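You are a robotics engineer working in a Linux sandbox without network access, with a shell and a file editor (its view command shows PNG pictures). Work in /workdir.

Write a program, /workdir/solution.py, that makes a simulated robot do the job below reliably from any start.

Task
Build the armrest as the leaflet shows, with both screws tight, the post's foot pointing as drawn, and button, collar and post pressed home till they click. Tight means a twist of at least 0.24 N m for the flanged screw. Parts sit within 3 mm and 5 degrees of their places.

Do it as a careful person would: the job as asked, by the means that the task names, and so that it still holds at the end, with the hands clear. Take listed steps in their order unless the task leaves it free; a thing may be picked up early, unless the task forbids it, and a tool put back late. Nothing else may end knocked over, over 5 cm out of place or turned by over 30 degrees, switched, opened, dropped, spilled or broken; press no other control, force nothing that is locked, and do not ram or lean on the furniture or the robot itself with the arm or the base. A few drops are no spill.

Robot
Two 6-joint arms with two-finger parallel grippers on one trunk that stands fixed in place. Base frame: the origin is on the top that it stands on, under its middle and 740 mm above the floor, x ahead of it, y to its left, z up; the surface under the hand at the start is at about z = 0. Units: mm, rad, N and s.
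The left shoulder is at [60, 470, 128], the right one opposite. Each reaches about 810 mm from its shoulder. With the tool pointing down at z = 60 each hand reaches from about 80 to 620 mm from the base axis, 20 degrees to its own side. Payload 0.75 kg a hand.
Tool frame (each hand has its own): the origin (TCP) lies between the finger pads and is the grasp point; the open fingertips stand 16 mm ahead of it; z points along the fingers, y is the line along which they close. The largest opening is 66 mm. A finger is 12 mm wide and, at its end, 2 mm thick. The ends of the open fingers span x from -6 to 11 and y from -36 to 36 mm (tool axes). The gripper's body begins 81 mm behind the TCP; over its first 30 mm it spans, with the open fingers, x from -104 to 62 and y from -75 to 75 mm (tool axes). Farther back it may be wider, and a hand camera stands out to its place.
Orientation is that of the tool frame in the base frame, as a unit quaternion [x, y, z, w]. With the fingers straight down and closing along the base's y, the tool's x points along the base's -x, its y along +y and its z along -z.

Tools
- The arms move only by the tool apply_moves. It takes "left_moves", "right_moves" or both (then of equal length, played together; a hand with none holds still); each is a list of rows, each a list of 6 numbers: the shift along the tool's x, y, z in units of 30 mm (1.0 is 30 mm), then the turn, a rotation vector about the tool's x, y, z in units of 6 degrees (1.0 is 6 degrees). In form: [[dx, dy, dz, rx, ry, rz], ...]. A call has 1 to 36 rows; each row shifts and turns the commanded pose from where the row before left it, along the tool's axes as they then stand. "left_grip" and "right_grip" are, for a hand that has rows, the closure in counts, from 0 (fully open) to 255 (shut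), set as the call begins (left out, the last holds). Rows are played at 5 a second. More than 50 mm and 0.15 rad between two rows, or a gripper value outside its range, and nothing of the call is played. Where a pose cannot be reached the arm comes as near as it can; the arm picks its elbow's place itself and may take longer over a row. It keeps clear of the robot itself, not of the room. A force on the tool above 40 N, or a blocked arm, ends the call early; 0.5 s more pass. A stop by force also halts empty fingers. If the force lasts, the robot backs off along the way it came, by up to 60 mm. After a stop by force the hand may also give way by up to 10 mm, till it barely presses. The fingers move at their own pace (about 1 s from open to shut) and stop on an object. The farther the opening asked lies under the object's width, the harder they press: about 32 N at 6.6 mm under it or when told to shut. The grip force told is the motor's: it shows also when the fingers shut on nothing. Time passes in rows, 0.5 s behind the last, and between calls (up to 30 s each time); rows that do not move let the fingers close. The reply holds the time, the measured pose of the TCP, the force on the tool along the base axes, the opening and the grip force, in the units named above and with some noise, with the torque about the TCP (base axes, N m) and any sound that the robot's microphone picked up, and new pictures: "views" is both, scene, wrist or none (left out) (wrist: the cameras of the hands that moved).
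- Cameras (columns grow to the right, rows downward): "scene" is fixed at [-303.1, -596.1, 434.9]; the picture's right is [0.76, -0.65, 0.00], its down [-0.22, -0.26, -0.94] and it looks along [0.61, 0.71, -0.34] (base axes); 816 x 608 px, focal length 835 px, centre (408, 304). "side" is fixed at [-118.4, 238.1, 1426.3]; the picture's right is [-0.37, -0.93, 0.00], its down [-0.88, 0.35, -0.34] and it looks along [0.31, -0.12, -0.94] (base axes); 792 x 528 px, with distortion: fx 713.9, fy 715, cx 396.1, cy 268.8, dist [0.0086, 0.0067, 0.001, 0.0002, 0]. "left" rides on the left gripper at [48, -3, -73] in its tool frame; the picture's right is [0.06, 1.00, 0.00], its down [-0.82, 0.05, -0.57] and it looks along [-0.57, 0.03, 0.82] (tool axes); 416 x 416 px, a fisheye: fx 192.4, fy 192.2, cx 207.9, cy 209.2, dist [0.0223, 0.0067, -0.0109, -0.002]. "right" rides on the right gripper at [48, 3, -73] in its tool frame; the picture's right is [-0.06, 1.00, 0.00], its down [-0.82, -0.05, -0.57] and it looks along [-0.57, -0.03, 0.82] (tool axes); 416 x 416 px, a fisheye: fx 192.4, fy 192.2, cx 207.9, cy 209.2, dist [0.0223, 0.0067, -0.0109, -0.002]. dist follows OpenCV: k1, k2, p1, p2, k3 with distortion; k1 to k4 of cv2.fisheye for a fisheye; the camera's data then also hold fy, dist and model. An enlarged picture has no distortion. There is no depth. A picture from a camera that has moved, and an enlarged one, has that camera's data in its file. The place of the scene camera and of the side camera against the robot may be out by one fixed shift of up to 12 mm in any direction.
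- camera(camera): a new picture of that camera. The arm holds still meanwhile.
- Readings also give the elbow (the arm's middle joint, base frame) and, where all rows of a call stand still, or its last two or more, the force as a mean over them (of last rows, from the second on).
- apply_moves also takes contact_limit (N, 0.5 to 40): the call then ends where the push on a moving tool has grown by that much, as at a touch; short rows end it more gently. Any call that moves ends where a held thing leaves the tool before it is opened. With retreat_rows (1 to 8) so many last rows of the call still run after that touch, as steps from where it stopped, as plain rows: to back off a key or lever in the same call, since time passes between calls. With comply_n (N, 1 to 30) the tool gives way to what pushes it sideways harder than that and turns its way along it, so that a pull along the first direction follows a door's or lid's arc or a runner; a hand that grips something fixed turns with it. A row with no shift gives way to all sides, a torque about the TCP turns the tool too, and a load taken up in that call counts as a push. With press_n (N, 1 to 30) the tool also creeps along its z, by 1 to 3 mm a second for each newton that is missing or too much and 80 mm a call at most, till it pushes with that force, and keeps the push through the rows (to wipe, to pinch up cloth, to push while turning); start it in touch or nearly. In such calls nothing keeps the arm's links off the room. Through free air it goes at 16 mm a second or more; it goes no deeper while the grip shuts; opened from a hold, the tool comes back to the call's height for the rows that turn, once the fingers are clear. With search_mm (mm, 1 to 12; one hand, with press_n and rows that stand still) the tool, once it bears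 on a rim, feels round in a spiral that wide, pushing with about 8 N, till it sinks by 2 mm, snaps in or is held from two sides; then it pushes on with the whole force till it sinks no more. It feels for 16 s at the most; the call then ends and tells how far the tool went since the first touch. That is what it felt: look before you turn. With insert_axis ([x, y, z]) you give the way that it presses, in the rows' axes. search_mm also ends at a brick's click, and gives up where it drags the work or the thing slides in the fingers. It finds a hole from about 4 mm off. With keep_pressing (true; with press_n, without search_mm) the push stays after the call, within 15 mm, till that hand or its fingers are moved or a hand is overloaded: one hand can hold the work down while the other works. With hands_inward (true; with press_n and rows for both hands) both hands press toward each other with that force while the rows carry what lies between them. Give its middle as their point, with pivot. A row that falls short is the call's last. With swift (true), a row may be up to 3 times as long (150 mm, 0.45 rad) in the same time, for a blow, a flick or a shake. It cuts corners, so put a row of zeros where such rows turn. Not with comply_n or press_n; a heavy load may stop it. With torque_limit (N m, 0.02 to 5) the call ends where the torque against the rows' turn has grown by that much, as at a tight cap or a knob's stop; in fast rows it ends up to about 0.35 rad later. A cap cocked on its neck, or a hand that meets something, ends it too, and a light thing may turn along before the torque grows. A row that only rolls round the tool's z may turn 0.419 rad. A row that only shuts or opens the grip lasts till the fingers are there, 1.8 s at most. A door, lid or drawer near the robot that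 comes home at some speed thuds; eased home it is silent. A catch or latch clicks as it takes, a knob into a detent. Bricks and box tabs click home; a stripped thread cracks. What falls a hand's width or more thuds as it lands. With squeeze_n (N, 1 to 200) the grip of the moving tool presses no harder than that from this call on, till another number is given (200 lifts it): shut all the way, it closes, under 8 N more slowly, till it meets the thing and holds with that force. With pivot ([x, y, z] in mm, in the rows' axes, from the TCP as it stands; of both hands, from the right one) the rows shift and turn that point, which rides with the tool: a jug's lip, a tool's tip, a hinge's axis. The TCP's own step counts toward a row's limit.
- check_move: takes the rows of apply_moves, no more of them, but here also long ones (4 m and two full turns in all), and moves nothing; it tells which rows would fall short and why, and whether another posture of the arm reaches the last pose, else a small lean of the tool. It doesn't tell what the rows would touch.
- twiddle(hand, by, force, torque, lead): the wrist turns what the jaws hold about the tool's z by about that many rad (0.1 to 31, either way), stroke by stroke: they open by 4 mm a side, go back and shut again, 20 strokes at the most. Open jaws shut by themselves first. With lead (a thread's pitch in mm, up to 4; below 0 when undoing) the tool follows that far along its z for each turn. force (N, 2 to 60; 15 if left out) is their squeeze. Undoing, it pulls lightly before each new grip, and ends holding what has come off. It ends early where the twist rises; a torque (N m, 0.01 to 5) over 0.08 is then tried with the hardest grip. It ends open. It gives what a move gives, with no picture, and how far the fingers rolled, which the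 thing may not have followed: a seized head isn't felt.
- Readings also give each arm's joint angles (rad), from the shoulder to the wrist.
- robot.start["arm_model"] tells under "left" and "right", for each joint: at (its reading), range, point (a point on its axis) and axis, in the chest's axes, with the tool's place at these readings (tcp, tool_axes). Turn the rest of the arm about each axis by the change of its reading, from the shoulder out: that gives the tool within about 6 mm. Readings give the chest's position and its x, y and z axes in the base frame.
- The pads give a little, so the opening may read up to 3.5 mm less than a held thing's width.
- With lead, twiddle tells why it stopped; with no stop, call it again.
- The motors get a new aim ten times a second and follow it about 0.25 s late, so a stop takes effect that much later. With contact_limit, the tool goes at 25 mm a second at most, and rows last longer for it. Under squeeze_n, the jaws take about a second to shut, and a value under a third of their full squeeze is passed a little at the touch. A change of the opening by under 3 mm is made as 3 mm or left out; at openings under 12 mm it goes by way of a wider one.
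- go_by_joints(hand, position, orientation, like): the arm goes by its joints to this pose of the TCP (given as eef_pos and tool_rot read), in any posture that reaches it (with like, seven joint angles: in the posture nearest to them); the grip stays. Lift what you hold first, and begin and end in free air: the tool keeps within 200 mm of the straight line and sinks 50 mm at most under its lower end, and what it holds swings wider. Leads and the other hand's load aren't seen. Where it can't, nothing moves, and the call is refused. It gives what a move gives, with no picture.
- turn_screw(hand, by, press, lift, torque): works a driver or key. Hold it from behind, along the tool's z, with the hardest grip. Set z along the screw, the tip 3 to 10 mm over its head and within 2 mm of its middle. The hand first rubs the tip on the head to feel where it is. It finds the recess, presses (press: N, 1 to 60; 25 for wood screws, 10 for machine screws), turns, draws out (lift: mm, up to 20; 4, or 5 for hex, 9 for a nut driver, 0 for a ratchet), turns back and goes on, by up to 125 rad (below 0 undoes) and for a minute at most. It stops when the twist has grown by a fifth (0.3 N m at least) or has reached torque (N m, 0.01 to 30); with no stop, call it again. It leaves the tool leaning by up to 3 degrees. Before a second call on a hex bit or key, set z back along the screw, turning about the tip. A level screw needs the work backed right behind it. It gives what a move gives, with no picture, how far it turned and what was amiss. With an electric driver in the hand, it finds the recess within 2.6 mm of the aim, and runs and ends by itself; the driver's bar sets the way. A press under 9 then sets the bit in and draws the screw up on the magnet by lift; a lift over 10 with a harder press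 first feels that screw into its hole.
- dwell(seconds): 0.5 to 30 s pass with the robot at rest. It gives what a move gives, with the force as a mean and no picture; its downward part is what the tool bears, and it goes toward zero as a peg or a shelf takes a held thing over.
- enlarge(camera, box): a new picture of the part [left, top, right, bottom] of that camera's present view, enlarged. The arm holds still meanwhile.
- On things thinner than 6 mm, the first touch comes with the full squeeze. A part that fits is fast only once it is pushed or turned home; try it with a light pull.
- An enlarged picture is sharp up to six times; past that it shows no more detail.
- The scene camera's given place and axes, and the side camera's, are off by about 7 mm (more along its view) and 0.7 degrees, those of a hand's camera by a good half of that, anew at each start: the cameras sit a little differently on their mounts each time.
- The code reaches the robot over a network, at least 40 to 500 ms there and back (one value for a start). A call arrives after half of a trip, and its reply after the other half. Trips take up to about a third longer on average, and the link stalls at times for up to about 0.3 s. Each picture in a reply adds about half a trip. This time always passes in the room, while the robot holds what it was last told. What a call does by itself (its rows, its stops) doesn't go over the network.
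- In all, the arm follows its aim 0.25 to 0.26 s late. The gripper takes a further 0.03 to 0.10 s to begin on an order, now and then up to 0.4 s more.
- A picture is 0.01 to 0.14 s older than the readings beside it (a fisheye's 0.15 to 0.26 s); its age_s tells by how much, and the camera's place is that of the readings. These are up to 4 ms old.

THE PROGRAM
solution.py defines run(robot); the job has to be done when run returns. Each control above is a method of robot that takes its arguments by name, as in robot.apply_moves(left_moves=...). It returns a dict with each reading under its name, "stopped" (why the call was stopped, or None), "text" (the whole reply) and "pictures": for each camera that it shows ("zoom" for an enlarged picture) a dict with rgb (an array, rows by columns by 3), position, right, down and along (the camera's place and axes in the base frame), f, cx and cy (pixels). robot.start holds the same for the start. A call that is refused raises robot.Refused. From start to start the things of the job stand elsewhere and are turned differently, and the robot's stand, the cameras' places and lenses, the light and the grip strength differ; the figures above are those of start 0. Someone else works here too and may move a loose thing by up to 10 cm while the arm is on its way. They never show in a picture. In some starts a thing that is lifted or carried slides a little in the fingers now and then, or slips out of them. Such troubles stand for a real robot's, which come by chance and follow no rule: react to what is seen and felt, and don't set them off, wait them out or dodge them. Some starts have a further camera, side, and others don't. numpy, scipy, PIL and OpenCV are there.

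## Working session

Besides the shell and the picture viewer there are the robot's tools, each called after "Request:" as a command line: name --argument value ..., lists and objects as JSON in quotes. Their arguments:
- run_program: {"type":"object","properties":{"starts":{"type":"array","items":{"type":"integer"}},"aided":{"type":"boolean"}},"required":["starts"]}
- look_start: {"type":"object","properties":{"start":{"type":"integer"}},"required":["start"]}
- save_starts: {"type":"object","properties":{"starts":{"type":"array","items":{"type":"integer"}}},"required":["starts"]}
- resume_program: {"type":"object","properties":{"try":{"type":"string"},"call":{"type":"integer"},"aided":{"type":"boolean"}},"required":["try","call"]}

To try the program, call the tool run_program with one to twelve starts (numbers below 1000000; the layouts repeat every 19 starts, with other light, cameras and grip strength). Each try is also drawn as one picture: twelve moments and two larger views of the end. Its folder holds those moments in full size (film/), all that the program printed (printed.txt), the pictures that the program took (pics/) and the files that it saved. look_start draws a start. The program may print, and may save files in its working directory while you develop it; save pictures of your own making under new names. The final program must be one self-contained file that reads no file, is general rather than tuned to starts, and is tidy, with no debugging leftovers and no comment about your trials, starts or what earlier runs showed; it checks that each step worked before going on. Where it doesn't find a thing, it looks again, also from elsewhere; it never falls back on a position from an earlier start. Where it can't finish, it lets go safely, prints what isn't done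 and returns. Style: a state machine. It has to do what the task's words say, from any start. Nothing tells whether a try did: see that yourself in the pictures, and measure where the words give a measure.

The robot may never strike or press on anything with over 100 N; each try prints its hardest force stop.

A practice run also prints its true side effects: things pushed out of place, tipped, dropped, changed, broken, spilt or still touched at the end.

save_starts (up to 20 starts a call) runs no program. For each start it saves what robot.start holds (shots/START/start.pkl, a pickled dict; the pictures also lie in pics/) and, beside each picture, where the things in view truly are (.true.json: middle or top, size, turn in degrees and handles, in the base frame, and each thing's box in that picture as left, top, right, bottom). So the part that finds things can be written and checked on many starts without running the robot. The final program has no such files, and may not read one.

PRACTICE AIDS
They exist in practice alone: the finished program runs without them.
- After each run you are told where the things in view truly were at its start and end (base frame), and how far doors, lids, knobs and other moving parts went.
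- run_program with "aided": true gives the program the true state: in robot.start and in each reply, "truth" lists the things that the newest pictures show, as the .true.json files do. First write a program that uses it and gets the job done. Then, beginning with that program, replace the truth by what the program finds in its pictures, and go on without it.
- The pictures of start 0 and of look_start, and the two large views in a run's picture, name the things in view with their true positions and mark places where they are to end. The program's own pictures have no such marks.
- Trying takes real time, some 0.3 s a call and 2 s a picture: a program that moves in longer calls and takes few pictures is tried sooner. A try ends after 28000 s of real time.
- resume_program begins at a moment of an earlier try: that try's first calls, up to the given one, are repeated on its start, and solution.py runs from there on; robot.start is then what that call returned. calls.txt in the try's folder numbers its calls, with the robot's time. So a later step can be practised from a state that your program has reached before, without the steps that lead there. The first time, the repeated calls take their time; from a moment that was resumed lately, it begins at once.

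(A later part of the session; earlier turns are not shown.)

```bash
cd /workdir && cat dev/m_work.py dev/m_find.py; ls runs/054_start38/film runs/054_start38/pics | head -40; cat runs/054_start38/printed.txt | head -20
```

```text
from m_skill import *


# ---------------------------------------------------------------------------
# Fitting: setting a part into its place and pressing it home
# ---------------------------------------------------------------------------
class Seat:
    """Where a part goes, in the frame of the thing that takes it.

    Its underside meets that thing at height `mouth`, with `play` mm and `twist` degrees to spare, and
    is let go `short` of its place. `spots` (x, radius) are what to look at in lining it up.
    `landing` is the way to a flat beside a shallow mouth, on which the part can feel the mouth's height.
    A part that looks more than `slack` too high is not in."""

    def __init__(self, base, T, mouth, play, spots, twist=1.5, short=0.0, entry=8.0, landing=None, slack=3.0, snaps=False):
        self.base, self.local, self.play, self.spots = base, T, play, spots
        self.twist, self.short, self.landing, self.slack, self.snaps = twist, short, landing, slack, snaps
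        self.turns = itertools.cycle((20, 75, -30))     # of a hand that has another look at it
        self.depth = mouth - T[2, 3]
        self.entry = min(self.depth - short, entry)     # how far the part is lowered to see whether it goes in

    @property
    def T(self):
        return self.base.T @ self.local

    def at(self, height):
        """The part's pose with its underside at this height over the mouth."""
        return self.T @ pose((self.depth + height) * EZ)


class Fitter(Handler):
    LOOSE, SEATED = 44.4, 38.4      # heights of a screw's tip on the thread's start and when it is home

    def __init__(self, robot):
        super().__init__(robot)
        across, holes = about(EZ, -90), ((STUD, 34), (-STUD, 34))
        self.seats = {
            self.plate: Seat(self.pad, pose(PAD_TOP * EZ, across), STUD_TOP, 0.6, holes, twist=0.4, short=5.0),
            self.sleeve: Seat(self.pad, pose((PAD_TOP + 4) * EZ, across), STUD_TOP, 0.6, holes, twist=0.4),
            **{screw: Seat(self.pad, pose((0, y, self.LOOSE)), STUD_TOP, 0.6, ((0, 20),), short=1.5, landing=-12 * EX, slack=5)
               for screw, y in zip(self.screws, (-STUD, STUD))},
            self.spring: Seat(self.sleeve, pose((BOSS, 0, 9)), BOSS_TOP, 0.7, ((0, 26),), short=4.5, entry=10, slack=8),
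            self.button: Seat(self.sleeve, pose((BOSS, 0, 17.3)), BOSS_TOP, 0.6, ((0, 30),), slack=8, snaps=True),
            self.collar: Seat(self.sleeve, pose((0, 0, 88.5)), TOWER_TOP, 0.7, ((0, 52),), slack=8, snaps=True),
            self.post: Seat(self.collar, pose((0, 0, -80)), 17, 1.0, ((0, 52),), slack=8, snaps=True)}

    @contextlib.contextmanager
    def foreseen(self, thing):
        """The bench as it will be at this part's turn: earlier parts in their seats, later ones cleared away."""
        now, parts = {part: part.T for part in self.seats}, list(self.seats)
        for part in parts:
            if part is not thing:
                part.T = self.seats[part].T if parts.index(part) < parts.index(thing) else None
        try:
            yield
        finally:
            for part, T in now.items():
                part.T = T

    def keep_in_reach(self, thing):
        """Moves a part that could no longer be taken once the sleeve's tower stands beside it."""
        for _ in range(3):
            with self.foreseen(thing):
                offers, tower = self.offers(self.leaves(thing)), Thing(SLEEVE, self.sleeve.T)
                if thing.T is None or self.best_take(thing, thing.T, offers) or self.plan_shift(thing, thing.T, offers):
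                    return
            self.rearrange(thing, offers, tower)

    def leaves(self, thing):
        """For each hand and grasp, the stance in which it leaves the thing in its seat."""
        seat = self.seats[thing]
        places = thing.kind.alike(seat.at(seat.short - seat.depth))
        return {hand: Planner(self, hand, thing).stances(places, lift=seat.depth - seat.short + 28, plays=self.SNUG)
                for hand in self.hands}

    @staticmethod
    def offers(leaves):
        return {hand: {grasp: 1.5 * stance.cost for grasp, stance in found.items()} for hand, found in leaves.items()}

    def mount(self, thing):
        """Brings a part into its seat. One that is down but has not clicked is pressed on from above."""
        seat = self.seats[thing]
        if not thing.fixed and self.near_seat(thing):
            self.recheck(thing, seat)
        if not thing.fixed:
            self.set_in(thing, seat)
        if seat.snaps and not self.clicked():
            try:
                self.press_down(thing)
            finally:
                thing.fixed = self.clicked()
        if not thing.fixed:
            raise Trouble(f"the {thing.kind.name} did not click home")

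    def near_seat(self, thing):
        spot = thing.last if thing.T is None else thing.middle
        return spot is not None and math.dist(spot, apply(self.seats[thing].T, thing.kind.middle)) < 70

    def recheck(self, thing, seat):
        """Looks from a new side whether a part that was let go or lost near its seat is in it after all."""
        known, guess = thing.T, seat.T
        thing.T = guess
        hands = self.hands if apply(inv(self.pad.T), thing.middle)[1] > 20 else self.hands[::-1]
        with contextlib.suppress(Trouble):
            hand = self.glance(thing.middle, 150 + thing.kind.radius / 2, next(seat.turns), 24, hands)
            if hand:
                self.confirm(hand, thing, seat)
        if thing.T is None or thing.T is guess:
            thing.T = known

    def set_in(self, thing, seat):
        """Fetches a part, sets it into its seat and sees that it is there."""
        leaves = self.leaves(thing)
        hand = self.fetch(thing, self.offers(leaves))
        leave = leaves[hand][hand.source.grasp]
        self.note("leave", hand, angle(leave.T[:3, 2], -EZ), leave.cost, leave.opening)
        self.heard.clear()
        self.travel(hand, leave.lifted)
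        try:
            self.enter(hand, seat)
            self.slide(hand, seat)
            if seat.snaps:
                self.press(hand, hand.hold[:3, 3], 34, seat.T[2, 3] - 5)
        finally:
            thing.fixed = seat.snaps and self.clicked()
        self.release(hand, leave.opening)
        self.confirm(hand, thing, seat)

    def study(self, hand, seat, wide=False):
        """Sees the held part and its seat in the same pictures."""
        if not self.still_holds(hand):
            raise Trouble("the part slipped out of the fingers")
        above = (self.where(hand.held)[2, 3] - seat.at(0)[2, 3]) / 2
        spots = [(apply(seat.at(above + min(hand.held.kind.middle[2], 10)), (x, 0, 0)), radius + above) for x, radius in seat.spots]
        if wide:
            self.look(hand, (seat.at(0)[:3, 3], 120), *spots)
        else:
            hand.pause()
            for spot in spots:
                hand.picture(*spot)
        self.refit(hand, seat.base)
        if not self.measure_hold(hand):
            raise Trouble(f"the {hand.held.kind.name} does not sit in the fingers as it should")
        T = self.tool_for(hand, seat.at(seat.short - seat.depth))
        if Planner(self, hand).room.clearance(placed_balls(T, hand_balls(round(hand.opening)))) < -2:
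            raise Trouble(f"the {hand.held.kind.name} has shifted too far in the fingers")
        return self.tool_for(hand, seat.at(0)), hand.hold[:3, 3]

    def enter(self, hand, seat):
        """Lines the held part up and lowers it into the mouth of its seat."""
        T, point = self.study(hand, seat, wide=True)
        hand.move(hand.over(T, point, 6), 6)
        hand.settle(T, point, 2, 2, height=6, within=3, tries=3)
        T, point = self.study(hand, seat)
        mouth = seat.at(0)[2, 3]
        if seat.landing is not None:
            hand.move(hand.over(shifted(T, seat.landing), point, 5), 6)
            hand.lower(mouth - 6, point)
            self.feel_depth(hand, mouth)
            hand.rise(mouth + 4, point)
            T, point = self.tool_for(hand, seat.at(0)), hand.hold[:3, 3]
            hand.move(hand.over(T, point, 5), 6)
        for attempt in range(7):
            aside = about(EZ, 120 * attempt) @ EX * (attempt > 2)
            hand.settle(shifted(T, aside), point, seat.play, (1.2, 1.2, seat.twist), height=5, within=2.5)
            left = hand.lower(mouth - seat.entry, point)
            self.note("lowered", hand, left, hand.force, apply(hand.T, point) - seat.at(0)[:3, 3])
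            if left > seat.entry / 3 and math.dist(apply(hand.T, point)[:2], apply(T, point)[:2] + aside[:2]) < 1.35:
                hand.rub(point, 1.5)
                left = hand.lower(mouth - seat.entry, point)
                self.note("rubbed", hand, left, hand.force, apply(hand.T, point) - seat.at(0)[:3, 3])
            if left <= seat.entry / 3:
                return
            if not hand.felt:
                self.feel_depth(hand, mouth - 0.4)
            hand.rise(mouth + 3, hand.hold[:3, 3])
            T, point = self.study(hand, seat)
        raise Trouble(f"the {hand.held.kind.name} does not go in")

    def feel_depth(self, hand, height, most=4.0):
        """A touch at a known height tells how far along the camera's line of sight the held part is."""
        place = hand.T @ hand.hold
        sight = unit(place[:3, 3] - (hand.T @ hand.mount)[:3, 3])
        self.note("felt", hand, height - place[2, 3], hand.force)
        hand.hold = inv(hand.T) @ shifted(place, sight * np.clip(height - place[2, 3], -most, most) / min(sight[2], -0.5))
        hand.felt = True

    def slide(self, hand, seat):
        """Takes the held part straight down till it is at its seat or meets resistance."""
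        start = hand.T
        left = (start @ hand.hold)[2, 3] - seat.T[2, 3] - seat.short
        for travel in np.linspace(0, left, math.ceil(max(left - 1, 0) / 14) + 1)[1:]:
            if hand.force[2] < 12 and not (seat.snaps and self.clicked()):
                hand.move(shifted(start, -travel * EZ), 4, free=False)
                self.note("slid", hand, (hand.T @ hand.hold)[2, 3] - seat.T[2, 3], hand.force)

    def press(self, hand, point, most, floor):
        """Pushes a point of the tool down, harder and harder, till it clicks or the point passes the floor."""
        for force in np.minimum(np.arange(10, most + 20, 4), most):
            if not self.clicked() and apply(hand.T, point)[2] > floor:
                hand.push(point, force)
                self.note("pushed", hand, force, apply(hand.T, point), hand.force, hand.opening)
        hand.relax()

    def press_down(self, thing):
        """Presses on a part with both fingertips."""
        stance = self.best_take(thing, thing.T, {hand: dict.fromkeys(thing.kind.pushes, 0) for hand in self.hands}, plays=(0,))
        if stance is None:
            raise Trouble(f"no hand can press on the {thing.kind.name}")
        hand, top = stance.hand, apply(stance.T, TIP)
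        self.travel(hand, stance.backed, stance.opening)
        self.look(hand, (top, 45))
        self.refit(hand, thing)
        T = thing.kind.nearest(thing.T, stance.place) @ stance.grasp.tool
        hand.move(hand.over(T, TIP, 8), 6)
        hand.settle(T, TIP, 1, 2, height=6, within=3)
        hand.lower(top[2] - 9, TIP)
        self.press(hand, TIP, 33, top[2] - 10)
        hand.back_off(Stance.BACK)

    def clicked(self):
        return any(word in sound for sound in self.heard for word in ("snap", "click"))

    def dull(self, view, thing):
        """Whether a steel part fails to stand out against the dark sleeve, whose holes have much its outline."""
        if thing.kind.gleams is None:
            return False
        red = view.smooth[..., 0]
        light = sample(np.ascontiguousarray(red), view.project(apply(thing.T, thing.kind.gleams))[None])
        self.note("gleam", None, np.percentile(light, 70) / np.percentile(red, 40))
        return np.percentile(light, 70) < 1.5 * np.percentile(red, 40)

    def askew(self, hand, thing, seat):
        """The best fit of a part that leans in the mouth of its seat, or has come down beside it."""
        middle, starts = thing.middle, [shifted(thing.T, 5 * EZ)]
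        prior = spread(2.5, (9, 9, 2), offset=middle - thing.T[:3, 3])
        if thing.kind is SCREW:
            starts = [pose(middle, about(about(EZ, way) @ EX, 28)) @ pose(-middle) @ thing.T for way in range(0, 360, 45)]
        elif not seat.snaps and thing.kind.levels:
            starts, prior = [shifted(thing.T, seat.depth * EZ)], spread((8, 8, 4), (3, 3, 6))
        return max((self.match(hand, thing, start, prior) for start in starts), key=lambda fit: fit.share)

    def confirm(self, hand, thing, seat):
        """Sees, with the fingers off it, that a part is down in its seat."""
        kind = thing.kind
        thing.T = goal = kind.nearest(seat.T, thing.T)
        self.look(hand, (thing.middle, kind.radius + 14))
        if not thing.fixed:
            fits = [self.match(hand, thing, shifted(goal, height * EZ), spread((1.5, 1.5, 3), (2.5, 2.5, 1.5))) for height in (0, 5, 11)]
            fit = max(fits, key=lambda fit: fit.share - 0.01 * abs(fit.p[2] - goal[2, 3]))
            self.note("confirm", hand, thing, fit)
            if (seat.snaps or fit.share < 0.65) and not kind.ragged:
                other = self.askew(hand, thing, seat)
                self.note("askew", hand, thing, other)
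                fit = other if other.share > fit.share + (0.05 if seat.snaps else 0.15) else fit
            thing.T, off = fit.T, fit.p - goal[:3, 3]
            if fit.share < 0.5 or self.dull(hand.views[-1], thing):
                thing.lose()
                raise Trouble(f"the {kind.name} is not in its place")
            if off[2] > seat.slack or math.hypot(*off[:2]) > 6 or angle(fit.T[:3, 2], goal[:3, 2]) > 8:
                raise Trouble(f"the {kind.name} is not down in its place")
            if self.turned_round(hand, thing, 8):
                raise Trouble(f"the {kind.name} is the wrong way round")
        thing.T, thing.fixed = goal, True
        self.refit(hand, thing)
from m_cell import *


# ---------------------------------------------------------------------------
# Finding things by their colours and outlines
# ---------------------------------------------------------------------------
def tints(view):
    """Per pixel, on a log scale: red against blue, green against both, and brightness."""
    red, green, blue = np.log(view.smooth + 8).transpose(2, 0, 1)
    return np.dstack([red - blue, green - (red + blue) / 2, (red + green + blue) / 3])


def level_grid(xs, ys, height):
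    return np.stack(np.meshgrid(xs, ys, [height], indexing="ij"), -1)[:, :, 0].astype(float)


def find_jig(view, shape):
    """The jig as one picture shows it, found by the blue pad in its cradle."""
    grid = level_grid(np.arange(100, 600, 4), np.arange(-350, 400, 4), PAD_TOP - 3)
    pixels = view.project(grid)
    tint, shown = sample(tints(view), pixels), view.shows(pixels)
    if shown.sum() < 500:
        return Fit(np.eye(4))
    bench = np.percentile(tint[shown], 60, axis=0)
    warm, bright = tint[..., 0] - bench[0], tint[..., 2] - bench[2]
    votes = np.float32(shown * (1.0 * (warm < -0.62) * (bright > -0.7) - 0.5 * (warm > -0.2)))
    offsets, best = level_grid(np.arange(-140, 141, 4), np.arange(-140, 141, 4), 0), (0.0, None)
    for yaw in range(-30, 31, 3):
        inside = np.all(np.abs(offsets @ about(EZ, yaw)) < (43, 118, 1), -1)
        score = cv2.filter2D(votes, -1, np.float32(inside / inside.sum()), borderType=cv2.BORDER_CONSTANT)
        if score.max() > best[0]:
            best = (score.max(), pose(grid.reshape(-1, 3)[score.argmax()] * (1, 1, 0), about(EZ, yaw)))
    if best[0] < 0.2:
        return Fit(np.eye(4))
    fits = []
    for turn in (-4, 0, 4):
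        start = best[1] @ pose(R=about(EZ, turn))
        start = search_shape(view, shape, start, 20, turns=range(-4, 5, 2))[1]
        fits.append(fit_shape([view], shape, start, spread(15, 2), reach=(6, 4, 3, 2)))
    return max(fits, key=lambda fit: fit.share - 0.3 * fit.rms)


def ramp(values, low, high):
    return np.clip((values - low) / (high - low), 0, 1).astype(np.float32)


class Sight:
    """A hand's picture at half size, sorted by colour against the bench round about."""

    def __init__(self, view):
        self.view, self.eye = view, view.T[:3, 3]
        self.rays = view.rays(np.stack(np.meshgrid(np.arange(0, view.width, 2), np.arange(0, view.height, 2)), -1))
        self.valid = view.valid[::2, ::2] > 0
        self.floor = self.eye + self.rays * (self.eye[2] / np.maximum(-self.rays[..., 2:], 1e-3))
        self.depth = np.full(self.valid.shape, np.inf)      # how far off the nearest known thing is
        self.claimed = np.zeros_like(self.valid)            # where a known part's colour is to be expected
        self.maps = {}

    def sort(self, low, high):
        """Works out the colours, given the corners of the bench."""
        self.within = np.all((self.floor[..., :2] > low) & (self.floor[..., :2] < high), -1)
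        tint, bench = tints(self.view)[::2, ::2], self.valid & self.within & np.isinf(self.depth)
        bench = bench if bench.sum() > 200 else np.ones_like(bench)
        usual = np.percentile(tint[bench], 60, axis=0)
        plain = np.float32(bench & np.all(np.abs(tint - usual) < (0.17, 0.06, 0.45), -1))[..., None]
        blurred = cv2.GaussianBlur(np.dstack([tint * plain, plain]), (0, 0), 14)
        warm, green, bright = (tint - (blurred[..., :3] + 0.02 * usual) / (blurred[..., 3:] + 0.02)).transpose(2, 0, 1)
        grey = ramp(-warm, 0.08, 0.19) * ramp(warm + 0.1 * bright, -0.72, -0.58) * ramp(-green, -0.2, -0.12)
        dark = np.maximum(ramp(-bright, 0.7, 0.95) * ramp(-warm, -0.3, -0.15), grey * ramp(-bright, 0.15, 0.4))
        self.maps = {"grey": grey, "dark": np.maximum(dark, 0.4 * grey), "black": np.maximum(dark, 0.7 * grey),
                     "pale": grey * ramp(bright, -0.65, -0.35), "white": grey * ramp(bright, 0.0, 0.2),
                     "orange": ramp(warm, 0.32, 0.48) * ramp(-green, -0.19, -0.13),
                     "yellow": ramp(warm, 0.05, 0.2) * ramp(green, 0.11, 0.19)}
        self.maps["coiled"] = np.maximum(grey, ramp(self.stripes(np.ascontiguousarray(tint[..., 2])), 0.27, 0.55))
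        self.maps["bench"] = 1 - np.max([grey, dark, ramp(np.abs(warm), 0.35, 0.5), ramp(np.abs(green), 0.11, 0.19)], 0)

    def stripes(self, bright):
        """The contrast of stripes as fine as a spring's coils. A plain edge has none."""
        far = np.median(np.linalg.norm(self.floor - self.eye, axis=2))
        brush = cv2.getStructuringElement(cv2.MORPH_ELLIPSE, (max(3, int(2.2 * self.view.f / far) | 1),) * 2)
        return cv2.morphologyEx(bright, cv2.MORPH_CLOSE, brush) - cv2.morphologyEx(bright, cv2.MORPH_OPEN, brush)

    def distances(self, shape, T, grow=0.0):
        """How far off the shape is at each pixel."""
        eye, rays = apply(inv(T), self.eye), self.rays @ T[:3, :3]
        middle, radius = shape.ball()
        near = rays @ (middle - eye) > math.sqrt(max((middle - eye) @ (middle - eye) - (radius + grow) ** 2, 0))
        near |= np.linalg.norm(middle - eye) < radius + grow
        found = np.full(near.shape, np.inf)
        found[near] = shape.entry(eye, rays[near], grow)
        return found

    def explain(self, shape, T, claim=None):
        """Takes in a known thing; its colour counts for nothing else, or only that of `claim`."""
        self.depth = np.minimum(self.depth, self.distances(shape, T, -1.0))
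        self.claimed |= np.isfinite(self.distances(claim or shape, T, 3.0))

    def patches(self):
        """The middles and areas of the patches on the bench that nothing known explains."""
        far = np.linalg.norm(self.floor - self.eye, axis=2)
        strange = (1 - self.maps["bench"]) * (self.valid & self.within & ~self.claimed & (far < 560))
        labels, count = ndimage.label(strange > 0.3, np.ones((3, 3)))
        found = []
        for k in range(1, count + 1):
            chosen = labels == k
            area = (strange[chosen] * (2 * far[chosen] / self.view.f) ** 2).sum()
            middle = np.average(self.floor[chosen], 0, strange[chosen])
            found.append((middle + (self.eye - middle) * 10 / self.eye[2], area))
        return [(middle, area) for middle, area in found if area > 30]

    def read(self, colour, points):
        """How much of a colour there is at each point, and how much that reading counts."""
        pixels = self.view.project(points)
        col, row = np.clip(np.rint(pixels / 2), 0, len(self.valid) - 1).astype(int).T
        far = np.linalg.norm(points - self.eye, axis=1)
        weight = self.view.shows(pixels, 0) * (far < self.depth[row, col] + 6) * np.minimum(1, (350 / far) ** 2)
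        return self.maps[colour][row, col], weight * np.where(self.claimed[row, col], 0.15, 1)

    def overlap(self, kind, T):
        """Pixels of the part's colour that it covers, pixels that it covers, and pixels of its colour beside it."""
        colour = np.max([self.maps[name] for name in kind.marks], 0) * (self.valid & ~self.claimed)
        distances = self.distances(kind.shape, T)
        covered = np.isfinite(distances) & (distances < self.depth + 6) & self.valid & ~self.claimed
        beside = np.isfinite(self.distances(kind.shape, T, 9)) & ~covered
        return vec(colour[covered].sum(), covered.sum(), colour[beside].sum())


def agreement(sights, kind, T):
    """How well a thing's outline and the patch of its colour agree, from 0 to 1."""
    hit, covered, beside = sum(sight.overlap(kind, T) for sight in sights)
    return hit / (covered + beside + 5)


def likeness(sights, marks, axes, origins):
    """How well a thing's marks have their colours, for one set of axes at many places."""
    total, count = 0.0, 0
    for colour, points in marks.items():
        spots = (origins[:, None] + points @ axes.T).reshape(-1, 3)
        value, weight = np.array([sight.read(colour, spots) for sight in sights]).transpose(1, 0, 2)
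        total += (((value * weight).sum(0) + 0.04) / (weight.sum(0) + 0.1)).reshape(len(origins), -1).sum(1)
        count += len(points)
    return total / count


def propose(sights, kind, rest, places, yaws):
    """The likeliest poses of a thing that rests in this way on one of these places."""
    colour, points = next(iter(kind.marks.items()))
    anchor, few = points[0], {name: marks[1::3] for name, marks in kind.marks.items()}
    places = places + apply(rest, anchor)[2] * EZ
    places = places[np.argsort(-likeness(sights, {colour: np.zeros((1, 3))}, np.eye(3), places))[:1500]]
    found = []
    for yaw in [0] if kind.round and abs(rest[2, 2]) > 0.99 else yaws:
        R = about(EZ, yaw) @ rest[:3, :3]
        origins = places - R @ anchor
        origins = origins[np.argsort(-likeness(sights, few, R, origins))[:150]]
        scores = likeness(sights, kind.marks, R, origins)
        top = origins[scores.argmax()]
        alike = (scores > scores.max() - 0.02) & (np.linalg.norm((origins - top) * (1, 1, 50), axis=1) < 0.3 * kind.radius + 3)
        found.append((scores.max(), pose(origins[alike].mean(0), R)))
    kept = []
    for score, T in sorted(found, key=lambda option: -option[0]):
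        if score > 0.35 and all(apart(T @ twin, other)[1] > 18 for other in kept for twin in kind.twins[:1 if kind.round else 4]):
            kept.append(T)
    return kept[:6]


def scored(sights, kind, fit):
    """The fit with its score, up to 2: the share of its edges that were found, and how its colour agrees."""
    fit.score = fit.share * min(1, fit.count / 40) + agreement(sights, kind, fit.T)
    return fit


def recognise(sights, kind, places, screens, yaws=range(0, 360, 10)):
    """For each way that a thing can rest, the pose that suits the pictures best, with its score."""
    views, fits = [sight.view for sight in sights], []
    prior = spread((8, 8, 2 * kind.lean - 1.5), (kind.lean, kind.lean, 10))
    for rest in kind.rests:
        options = [(agreement(sights, kind, T), T) for T in propose(sights, kind, rest, places, yaws)]
        options = [T for value, T in sorted(options, key=lambda option: -option[0])[:3] if value > 0.2]
        tried = [fit_shape(views, kind.shape, T, prior, screens, (9, 6, 4, 2.5)) for T in options]
        fits.append(max((scored(sights, kind, fit) for fit in tried), key=lambda fit: fit.score, default=Fit(rest)))
    return fits


def footings(shape, T, middle, half, step):
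    """Places round a point where a small part could rest: on the bench, or on top of a fixed shape."""
    span = np.arange(-half, half + 1, step)
    grid = level_grid(middle[0] + span, middle[1] + span, 0)
    eye = middle + 1e5 * EZ
    rays = (grid.reshape(-1, 3) - eye) @ T[:3, :3]
    tops = np.maximum(eye[2] * (1 - shape.entry(apply(inv(T), eye), rays, 0)), 0).round().reshape(grid.shape[:2])
    size = int(20 / step) | 1
    return np.concatenate([grid[ndimage.maximum_filter(tops == top, size)] + top * EZ for top in np.unique(tops)])
runs/054_start38/film:
00_0s.png
01_34s.png
02_86s.png
03_124s.png
04_188s.png
05_269s.png
06_421s.png
07_586s.png
08_767s.png
09_897s.png
10_1055s.png
11_1204s.png

runs/054_start38/pics:
000_left.json
000_left.png
000_right.json
000_right.png
000_scene.json
000_scene.png
000_side.json
000_side.png
002_zoom.json
002_zoom.png
004_left.json
004_left.png
005_zoom.json
005_zoom.png
008_zoom.json
008_zoom.png
010_right.json
010_right.png
011_zoom.json
011_zoom.png
019_right.json
019_right.png
020_zoom.json
020_zoom.png
024_right.json
laying the plate over the studs: the left hand was stopped: stopped in row 15 (left hand): the held thing left the tool; the commanded pose is now the measured one
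laying the plate over the studs: no hand can take the plate as it lies
laying the plate over the studs: the plate is nowhere to be seen
laying the plate over the studs: no hand can take the plate as it lies
laying the plate over the studs: the plate is nowhere to be seen
laying the plate over the studs: the plate is nowhere to be seen
laying the plate over the studs: the plate is nowhere to be seen
laying the plate over the studs: the plate is nowhere to be seen
laying the plate over the studs: the plate is nowhere to be seen
laying the plate over the studs: the plate is nowhere to be seen
laying the plate over the studs: the plate is nowhere to be seen
laying the plate over the studs: the plate is nowhere to be seen
Not done: laying the plate over the studs; setting the sleeve over the studs; setting the screws in; running the screws down; tightening the screws; putting the screwdriver back; setting the spring in; pressing the button home; pressing the collar home; pressing the post home; taking the hands clear
```

View /workdir/runs/054_start38/n017_askew.jpg

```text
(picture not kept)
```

```bash
cd /workdir && cat dev/fl.py dev/aid.py tmp/t75.py; grep -n "def jig_spots_shape" -A22 dev/m_shapes.py; grep -n "def jig_shape" -A45 dev/m_shapes.py; grep -n "def wall_shape" -A10 dev/m_shapes.py
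```

```text
"""loads fits.pkl of a run with its pictures"""
import sys; sys.path.insert(0,'/workdir/dev')
from aid import *
from util import *
import glob,re
def loadfits(run):
    d=(f'/workdir/runs/{run}' if os.path.isdir(f'/workdir/runs/{run}') else sorted(glob.glob(f'/workdir/runs/{run}*'))[0]).rstrip('/'); F=[]; f=open(d+'/fits.pkl','rb')
    while True:
        try: F.append(pickle.load(f))
        except Exception: break
    pics=sorted(glob.glob(d+'/pics/*.png'),key=lambda p:int(os.path.basename(p).split('_')[0])); pics=[p for p in pics if not os.path.basename(p).startswith('000')]
    calls=[int(l.split()[0]) for l in open(d+'/calls.txt') if l.split()[-1] in('camera','enlarge')]
    m=dict(zip(calls[::-1],pics[::-1]))
    for r in F: r['paths']=[m.get(int(v[0].split('_')[0])) if v[0] else None for v in r['views']]; r['run']=os.path.basename(d)
    return F
def views_of(r):
    V=[]
    for p,(fn,T,valid) in zip(r['paths'],r['views']):
        v=View(loadpic(p)); v.T=T; v.valid=np.unpackbits(valid)[:v.valid.size].reshape(v.valid.shape); V.append(v)
    return sorted(V,key=lambda v:v.f)
JS=jig_shape()
def others_of(r): return [(KINDS[k].shape,T,1.0) for k,T in r['things']]+[(JS,r['jig'],-0.6)]
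def err_of(r,T):
    p=apply(T,KINDS[r['kind']].middle)
    if not r['truth'] or r['shift0'] is None: return None
    return min((p-apply(r['shift0'],t['centre']) for t in r['truth']),key=np.linalg.norm)
from m_job import *
import pickle, os, sys, copy, time, traceback
from util import overlay, tile
np.set_printoptions(linewidth=200,suppress=True,precision=1)
DEG=vec(1,1,1,57.3,57.3,57.3)
NAMES={'backing plate':PLATE,'arm sleeve':SLEEVE,'button spring':SPRING,'flanged screw':SCREW,'height button':BUTTON,'guide collar':COLLAR,'arm post':POST,'cross screwdriver':DRIVER,'arm pad':PAD}
KINDS={k.name:k for k in (PAD,PLATE,SLEEVE,SCREW,SPRING,BUTTON,COLLAR,POST,DRIVER,LEAFLET,STAND)}
class Rec:
    """dev wrapper: counts calls, remembers truth"""
    def __init__(s,robot,n=0):
        s.r=robot; s.Refused=robot.Refused; s.start=robot.start; s.n=n; s.time=robot.start.get('time_s',0); s.last=robot.start; s.truth=robot.start.get('truth',[]); s.out=open('log.txt','w',buffering=1); s.trace=open('trace.txt','w',buffering=1); s.fits=open('fits.pkl','wb')
    def __getattr__(s,name):
        def f(**k):
            if time.time()-T0>REAL_LIMIT: raise RuntimeError('real time is up')
            r=getattr(s.r,name)(**k); s.n+=1
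            for cam,p in r.get('pictures',{}).items(): p['file']='%03d_%s'%(s.n,cam)
            if 'time_s' in r: s.time=r['time_s']; s.last=r
            if r.get('truth') and r.get('pictures'): s.truth=(r['truth']+s.truth)[:60]
            if r.get('stopped') or 'heard' in r:
                print(f'  [{s.n} {name}]',r.get('stopped'),r.get('heard'),file=s.out)
            return r
        return f
def fmt(x):
    if isinstance(x,(float,np.floating)): return '%.2f'%x
    if isinstance(x,np.ndarray): return '['+' '.join('%.1f'%v if np.abs(x).max()>2 else '%.2f'%v for v in x)+']'
    return str(x)
_send,_view=Hand.send,View.__init__
def traced(h,aims,opening=None,free=True,**o):
    a0,q0=h.aim.copy(),h.q.copy(); m=lambda x:' '.join('%4.0f'%(1e3*v) for v in x)
    try: return _send(h,aims,opening,free,**o)
    finally:
        r=h.cell.robot; pt=h.hold[:3,3] if h.held else TIP
        if hasattr(r,'trace'): print('%d %s %2d %-10s da %s |dq %s |a-q %s |ld %s |'%(r.n,h.side[0],len(aims),sys._getframe(2).f_code.co_name[:10],m(h.aim-a0),m(h.q-q0),m(h.aim-h.q),m(h.band(h.q)[0])),fmt(apply(h.T,pt)),fmt(h.force),'%.2f'%h.torque[2],h.opening,file=r.trace)
def viewed(v,picture):
    _view(v,picture); v.file=picture.get('file')
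Hand.send,View.__init__=traced,viewed
class DevJob(Job):
    shots=0; shift0=None; until=None
    def true_of(s,kind,p):
        ts=[t for t in s.robot.truth if NAMES.get(t['name']) is kind]
        if s.shift0 is None:
            pad=[t for t in s.robot.start.get('truth',[]) if t['name']=='arm pad']
            if not pad or s.jig is None: return ''
            s.shift0=s.jig@pose(-vec(*pad[0]['centre'])*(1,1,0))
        if not ts: return ''
        if kind is SCREW: ts=[t for t in ts if np.linalg.norm(apply(s.shift0,t['centre'])-p)<40] or ts
        t=ts[0]; e=p-apply(s.shift0,t['centre'])
        return 'ERR %s yaw %d tilt %d z %s'%(fmt(e),t['yaw'],t['tilt'],t['foot_top_z'][0])
    def note(s,tag,hand=None,*a):
        try: s.note1(tag,hand,*a)
        except Exception: traceback.print_exc(file=s.robot.out)
        if tag=='state':
            s.checkpoint(a[0])
            if a[0]==s.until: s.state=State.DONE
    def note1(s,tag,hand,*a):
        head=f'{s.robot.n} {s.robot.time:.0f}s {tag} {hand.side[0] if hand else ""}'; out=s.robot.out
        if a and isinstance(a[-1],Fit):
            thing,f=a; s.shots+=1; was=s.where(thing); p=apply(f.T,thing.kind.middle)
            print(head,thing.kind.name,'sh %.2f n %d sc %.2f'%(f.share,f.count,f.score),'moved',fmt(np.r_[p-apply(was,thing.kind.middle),gap(f.T,was)[3:]*57.3]) if was is not None else '','p',fmt(p),'tilt %.0f'%angle(f.T[:3,2],EZ),s.true_of(thing.kind,p),f'#{s.shots}',file=out)
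            if hand:
                V=sorted(hand.views,key=lambda v:v.f)
                items=[(thing.kind.shape,f.T)]+[(sh,T) for sh,T,g in s.screens(thing)]
                tile([overlay(v,items) for v in V],len(V),f'n{s.shots:03d}_{tag}.jpg')
        elif tag=='examine':
            s.shots+=1; best=a[3]
            print(head,fmt(a[0]),fmt(a[1]),' '.join('%s%d:%.2f'%(x[0][:3],x[1],x[2]) for x in a[2]),*[s.true_of(k,apply(T,k.middle)) for k,T in best],f'#{s.shots}',file=out)
            tile([overlay(v,[(k.shape,T) for k,T in best]) for v in hand.views],2,f'n{s.shots:03d}_{tag}.jpg')
        else: print(head,*[fmt(x) for x in a],file=out)
    def match(s,hand,thing,start,prior,*a,**k):
        fit=super().match(hand,thing,start,prior,*a,**k)
        pack=lambda v:(v.file,v.T,np.packbits(v.valid))
        s.true_of(thing.kind,start[:3,3])
        pickle.dump(dict(n=s.robot.n,by=sys._getframe(1).f_code.co_name,kind=thing.kind.name,start=start,prior=prior,a=a,k=k,views=[pack(v) for v in hand.views],T=hand.T,mount=hand.mount,
            things=[(t.kind.name,s.where(t)) for t in s.things if t is not thing and t.T is not None],jig=s.jig,fit=(fit.T,fit.share,fit.count),shift0=s.shift0,
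            truth=[t for t in s.robot.truth if NAMES.get(t['name']) is thing.kind][:2]),s.robot.fits); s.robot.fits.flush()
        return fit
    def run(s):
        try: super().run()
        except Exception:
            traceback.print_exc(file=s.robot.out); print('CRASH',traceback.format_exc().strip().split('\n')[-1][:200])
    def recover(s):
        print(s.robot.n,'TROUBLE',s.state.name,traceback.format_exc().strip().split('\n')[-1],[l.split(' in ')[-1] for l in traceback.format_exc().split('\n') if ' in ' in l and 'File' in l],file=s.robot.out)
        super().recover()
    def checkpoint(s,tag=''):
        r=s.robot; s.robot=None; views=[h.views for h in s.hands]
        for h in s.hands: h.views=[]
        pickle.dump(s,open(f'ck_{r.n}.pkl','wb')); s.robot=r
        for h,v in zip(s.hands,views): h.views=v
        print('checkpoint',r.n,tag,'real %.0f cpu %.0f'%(time.time()-T0,time.process_time()),file=r.out)
T0=time.time()
REAL_LIMIT=2500
def restore(robot,path):
    c=pickle.load(open(path,'rb')); c.robot=Rec(robot,int(path.split('_')[-1][:-4]))
    c.jig_shape,c.wall_shape,c.jig_spots=jig_shape(),wall_shape(),jig_spots_shape(); c.until=None
    for t in c.things: t.kind=KINDS[t.kind.name]
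    c.__dict__.setdefault('home',None); c.__dict__.setdefault('clock',0); c.__dict__.setdefault('deadline',2800)
    for h in c.hands:
        if h.source and h.held: h.source.grasp=min(h.held.kind.grasps,key=lambda g:np.abs(g.tool-h.source.grasp.tool).sum())
    return c
def driver_pose(t): return pose((*t['centre'][:2],15.5),about(EZ,t['yaw']))@pose((100.5,0,0),about(EY,-90))
import sys; sys.path.insert(0,'/workdir/dev')
from fl import *
def load(run,ck):
    c=pickle.load(open(f'/workdir/runs/{run}/ck_{ck}.pkl','rb'))
    c.jig_shape,c.wall_shape,c.jig_spots=jig_shape(),wall_shape(),jig_spots_shape()
    for t in c.things: t.kind=KINDS[t.kind.name]
    return c
if __name__=='__main__':
    c=load('050_start1',804); F=loadfits('050_start1/')
    r=[r for r in F if r['n']==837][-1]; c.post.T=r['fit'][0]
    h=c.hands[1]; c.hands[0].q=c.hands[0].joints_for(c.PARKED['left'],Planner.POSTURE)
    L=c.leaves(c.post); take=c.best_take(c.post,c.post.T,c.offers(L)); print(take.q.round(2).tolist(),take.cost)
    h.q=np.array([1.23, 1.0, 0.6, 0.12, 1.32, -0.35]); h.held=c.post; h.hold=inv(take.grasp.tool); h.aim=h.q+(0,-.064,-.015,0,0,0)
    path=Planner(c,h).route(L[h][take.grasp].lifted,20)
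    def send(aims,**k):
        for a in aims[:12]: print((a-h.q).round(3).tolist(),fmt(h.calibration.forward(a)[:3,3]))
    h.send=send; h.glide(path,28); print([b.round(3).tolist() for b in h.band(h.q)])
54:def jig_spots_shape():
55-    """What is not wood on the jig: the pad, its studs and the screws in the boards."""
56-    shape = Shape()
57-    shape.solid(0, 0, 12, PAD_TOP, 42.5, 120)
58-    for side in (1, -1):
59-        shape.drum(0, side * STUD, PAD_TOP, STUD_TOP, 6, weight=0)
60-    for x, y, a, b in BOARDS:
61-        for s, t in ((1, 1), (1, -1), (-1, 1), (-1, -1)):
62-            shape.drum(x + s * (a - 8), y + t * (b - 8), 11, 13, 3.3, weight=0)
63-    shape.solid(*HOLDER, 12, HOLDER_TOP, 11, 21)
64-    return shape
65-
66-
67-def strap_shape(step, thickness, a, b):
68-    """A flat bar with a hole for each stud."""
69-    shape = Shape(step)
70-    shape.block(0, 0, 0, thickness, a, b, trim=1)
71-    shape.boxes = []
72-    shape.solid(0, 0, 0, thickness, STUD - 8, b)
73-    for s in (1, -1):
74-        shape.ring(s * STUD, 0, thickness, 7.05, out=-1, weight=2)
75-        shape.ring(s * STUD, 0, 0, 7.05, up=-1, out=-1)
76-        shape.solid(s * (STUD + 8 + a) / 2, 0, 0, thickness, (a - STUD - 8) / 2, b)
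37:def jig_shape():
38-    shape = Shape(3.0)
39-    for board in BOARDS:
40-        add_board(shape, *board)
41-    for s in (1, -1):
42-        for t in (1, -1):
43-            shape.block(s * 50.3, t * 70, 12, 27.8, 6.6, 14.7, trim=2, weight=0.7)
44-        shape.block(0, s * 128.1, 12, 27.8, 24.8, 6.9, trim=2, weight=0.7)
45-    shape.solid(0, 0, 12, PAD_TOP, 42.5, 120)
46-    shape.block(*RACK, 12, RACK_TOP, 12, 62, trim=2, weight=0.7)
47-    for k, radius in ((1, 3.15), (0, 3.15), (-1, 6.05)):
48-        shape.ring(RACK[0], RACK[1] + k * RACK_PITCH, RACK_TOP, radius, out=-1)
49-    shape.block(*HOLDER, 12, HOLDER_TOP, 19.9, 29.9, trim=3, inset=0.8, weight=0.7)
50-    shape.solid(-10, 205, 0, 21.5, 90, 16)
51-    return shape
52-
53-
54-def jig_spots_shape():
55-    """What is not wood on the jig: the pad, its studs and the screws in the boards."""
56-    shape = Shape()
57-    shape.solid(0, 0, 12, PAD_TOP, 42.5, 120)
58-    for side in (1, -1):
59-        shape.drum(0, side * STUD, PAD_TOP, STUD_TOP, 6, weight=0)
60-    for x, y, a, b in BOARDS:
61-        for s, t in ((1, 1), (1, -1), (-1, 1), (-1, -1)):
62-            shape.drum(x + s * (a - 8), y + t * (b - 8), 11, 13, 3.3, weight=0)
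63-    shape.solid(*HOLDER, 12, HOLDER_TOP, 11, 21)
64-    return shape
65-
66-
67-def strap_shape(step, thickness, a, b):
68-    """A flat bar with a hole for each stud."""
69-    shape = Shape(step)
70-    shape.block(0, 0, 0, thickness, a, b, trim=1)
71-    shape.boxes = []
72-    shape.solid(0, 0, 0, thickness, STUD - 8, b)
73-    for s in (1, -1):
74-        shape.ring(s * STUD, 0, thickness, 7.05, out=-1, weight=2)
75-        shape.ring(s * STUD, 0, 0, 7.05, up=-1, out=-1)
76-        shape.solid(s * (STUD + 8 + a) / 2, 0, 0, thickness, (a - STUD - 8) / 2, b)
77-        shape.solid(0, s * (8 + b) / 2, 0, thickness, a, (b - 8) / 2)
78-    return shape
79-
80-
81-def add_boss(shape):
82-    shape.drum(BOSS, 0, FLANGE_TOP, BOSS_TOP, 9.3)
186:def wall_shape():
187-    """The walls of the corner that the bench stands in, in the jig's frame."""
188-    shape = Shape()
189-    shape.solid(0, 712, 0, 2000, 2000, 100)
190-    shape.solid(490, 0, 0, 2000, 100, 2000)
191-    return shape
192-
193-
194-TIP = vec(3.4, 0, 16)       # the middle of the fingertips' ends in the tool's frame
195-
196-
```

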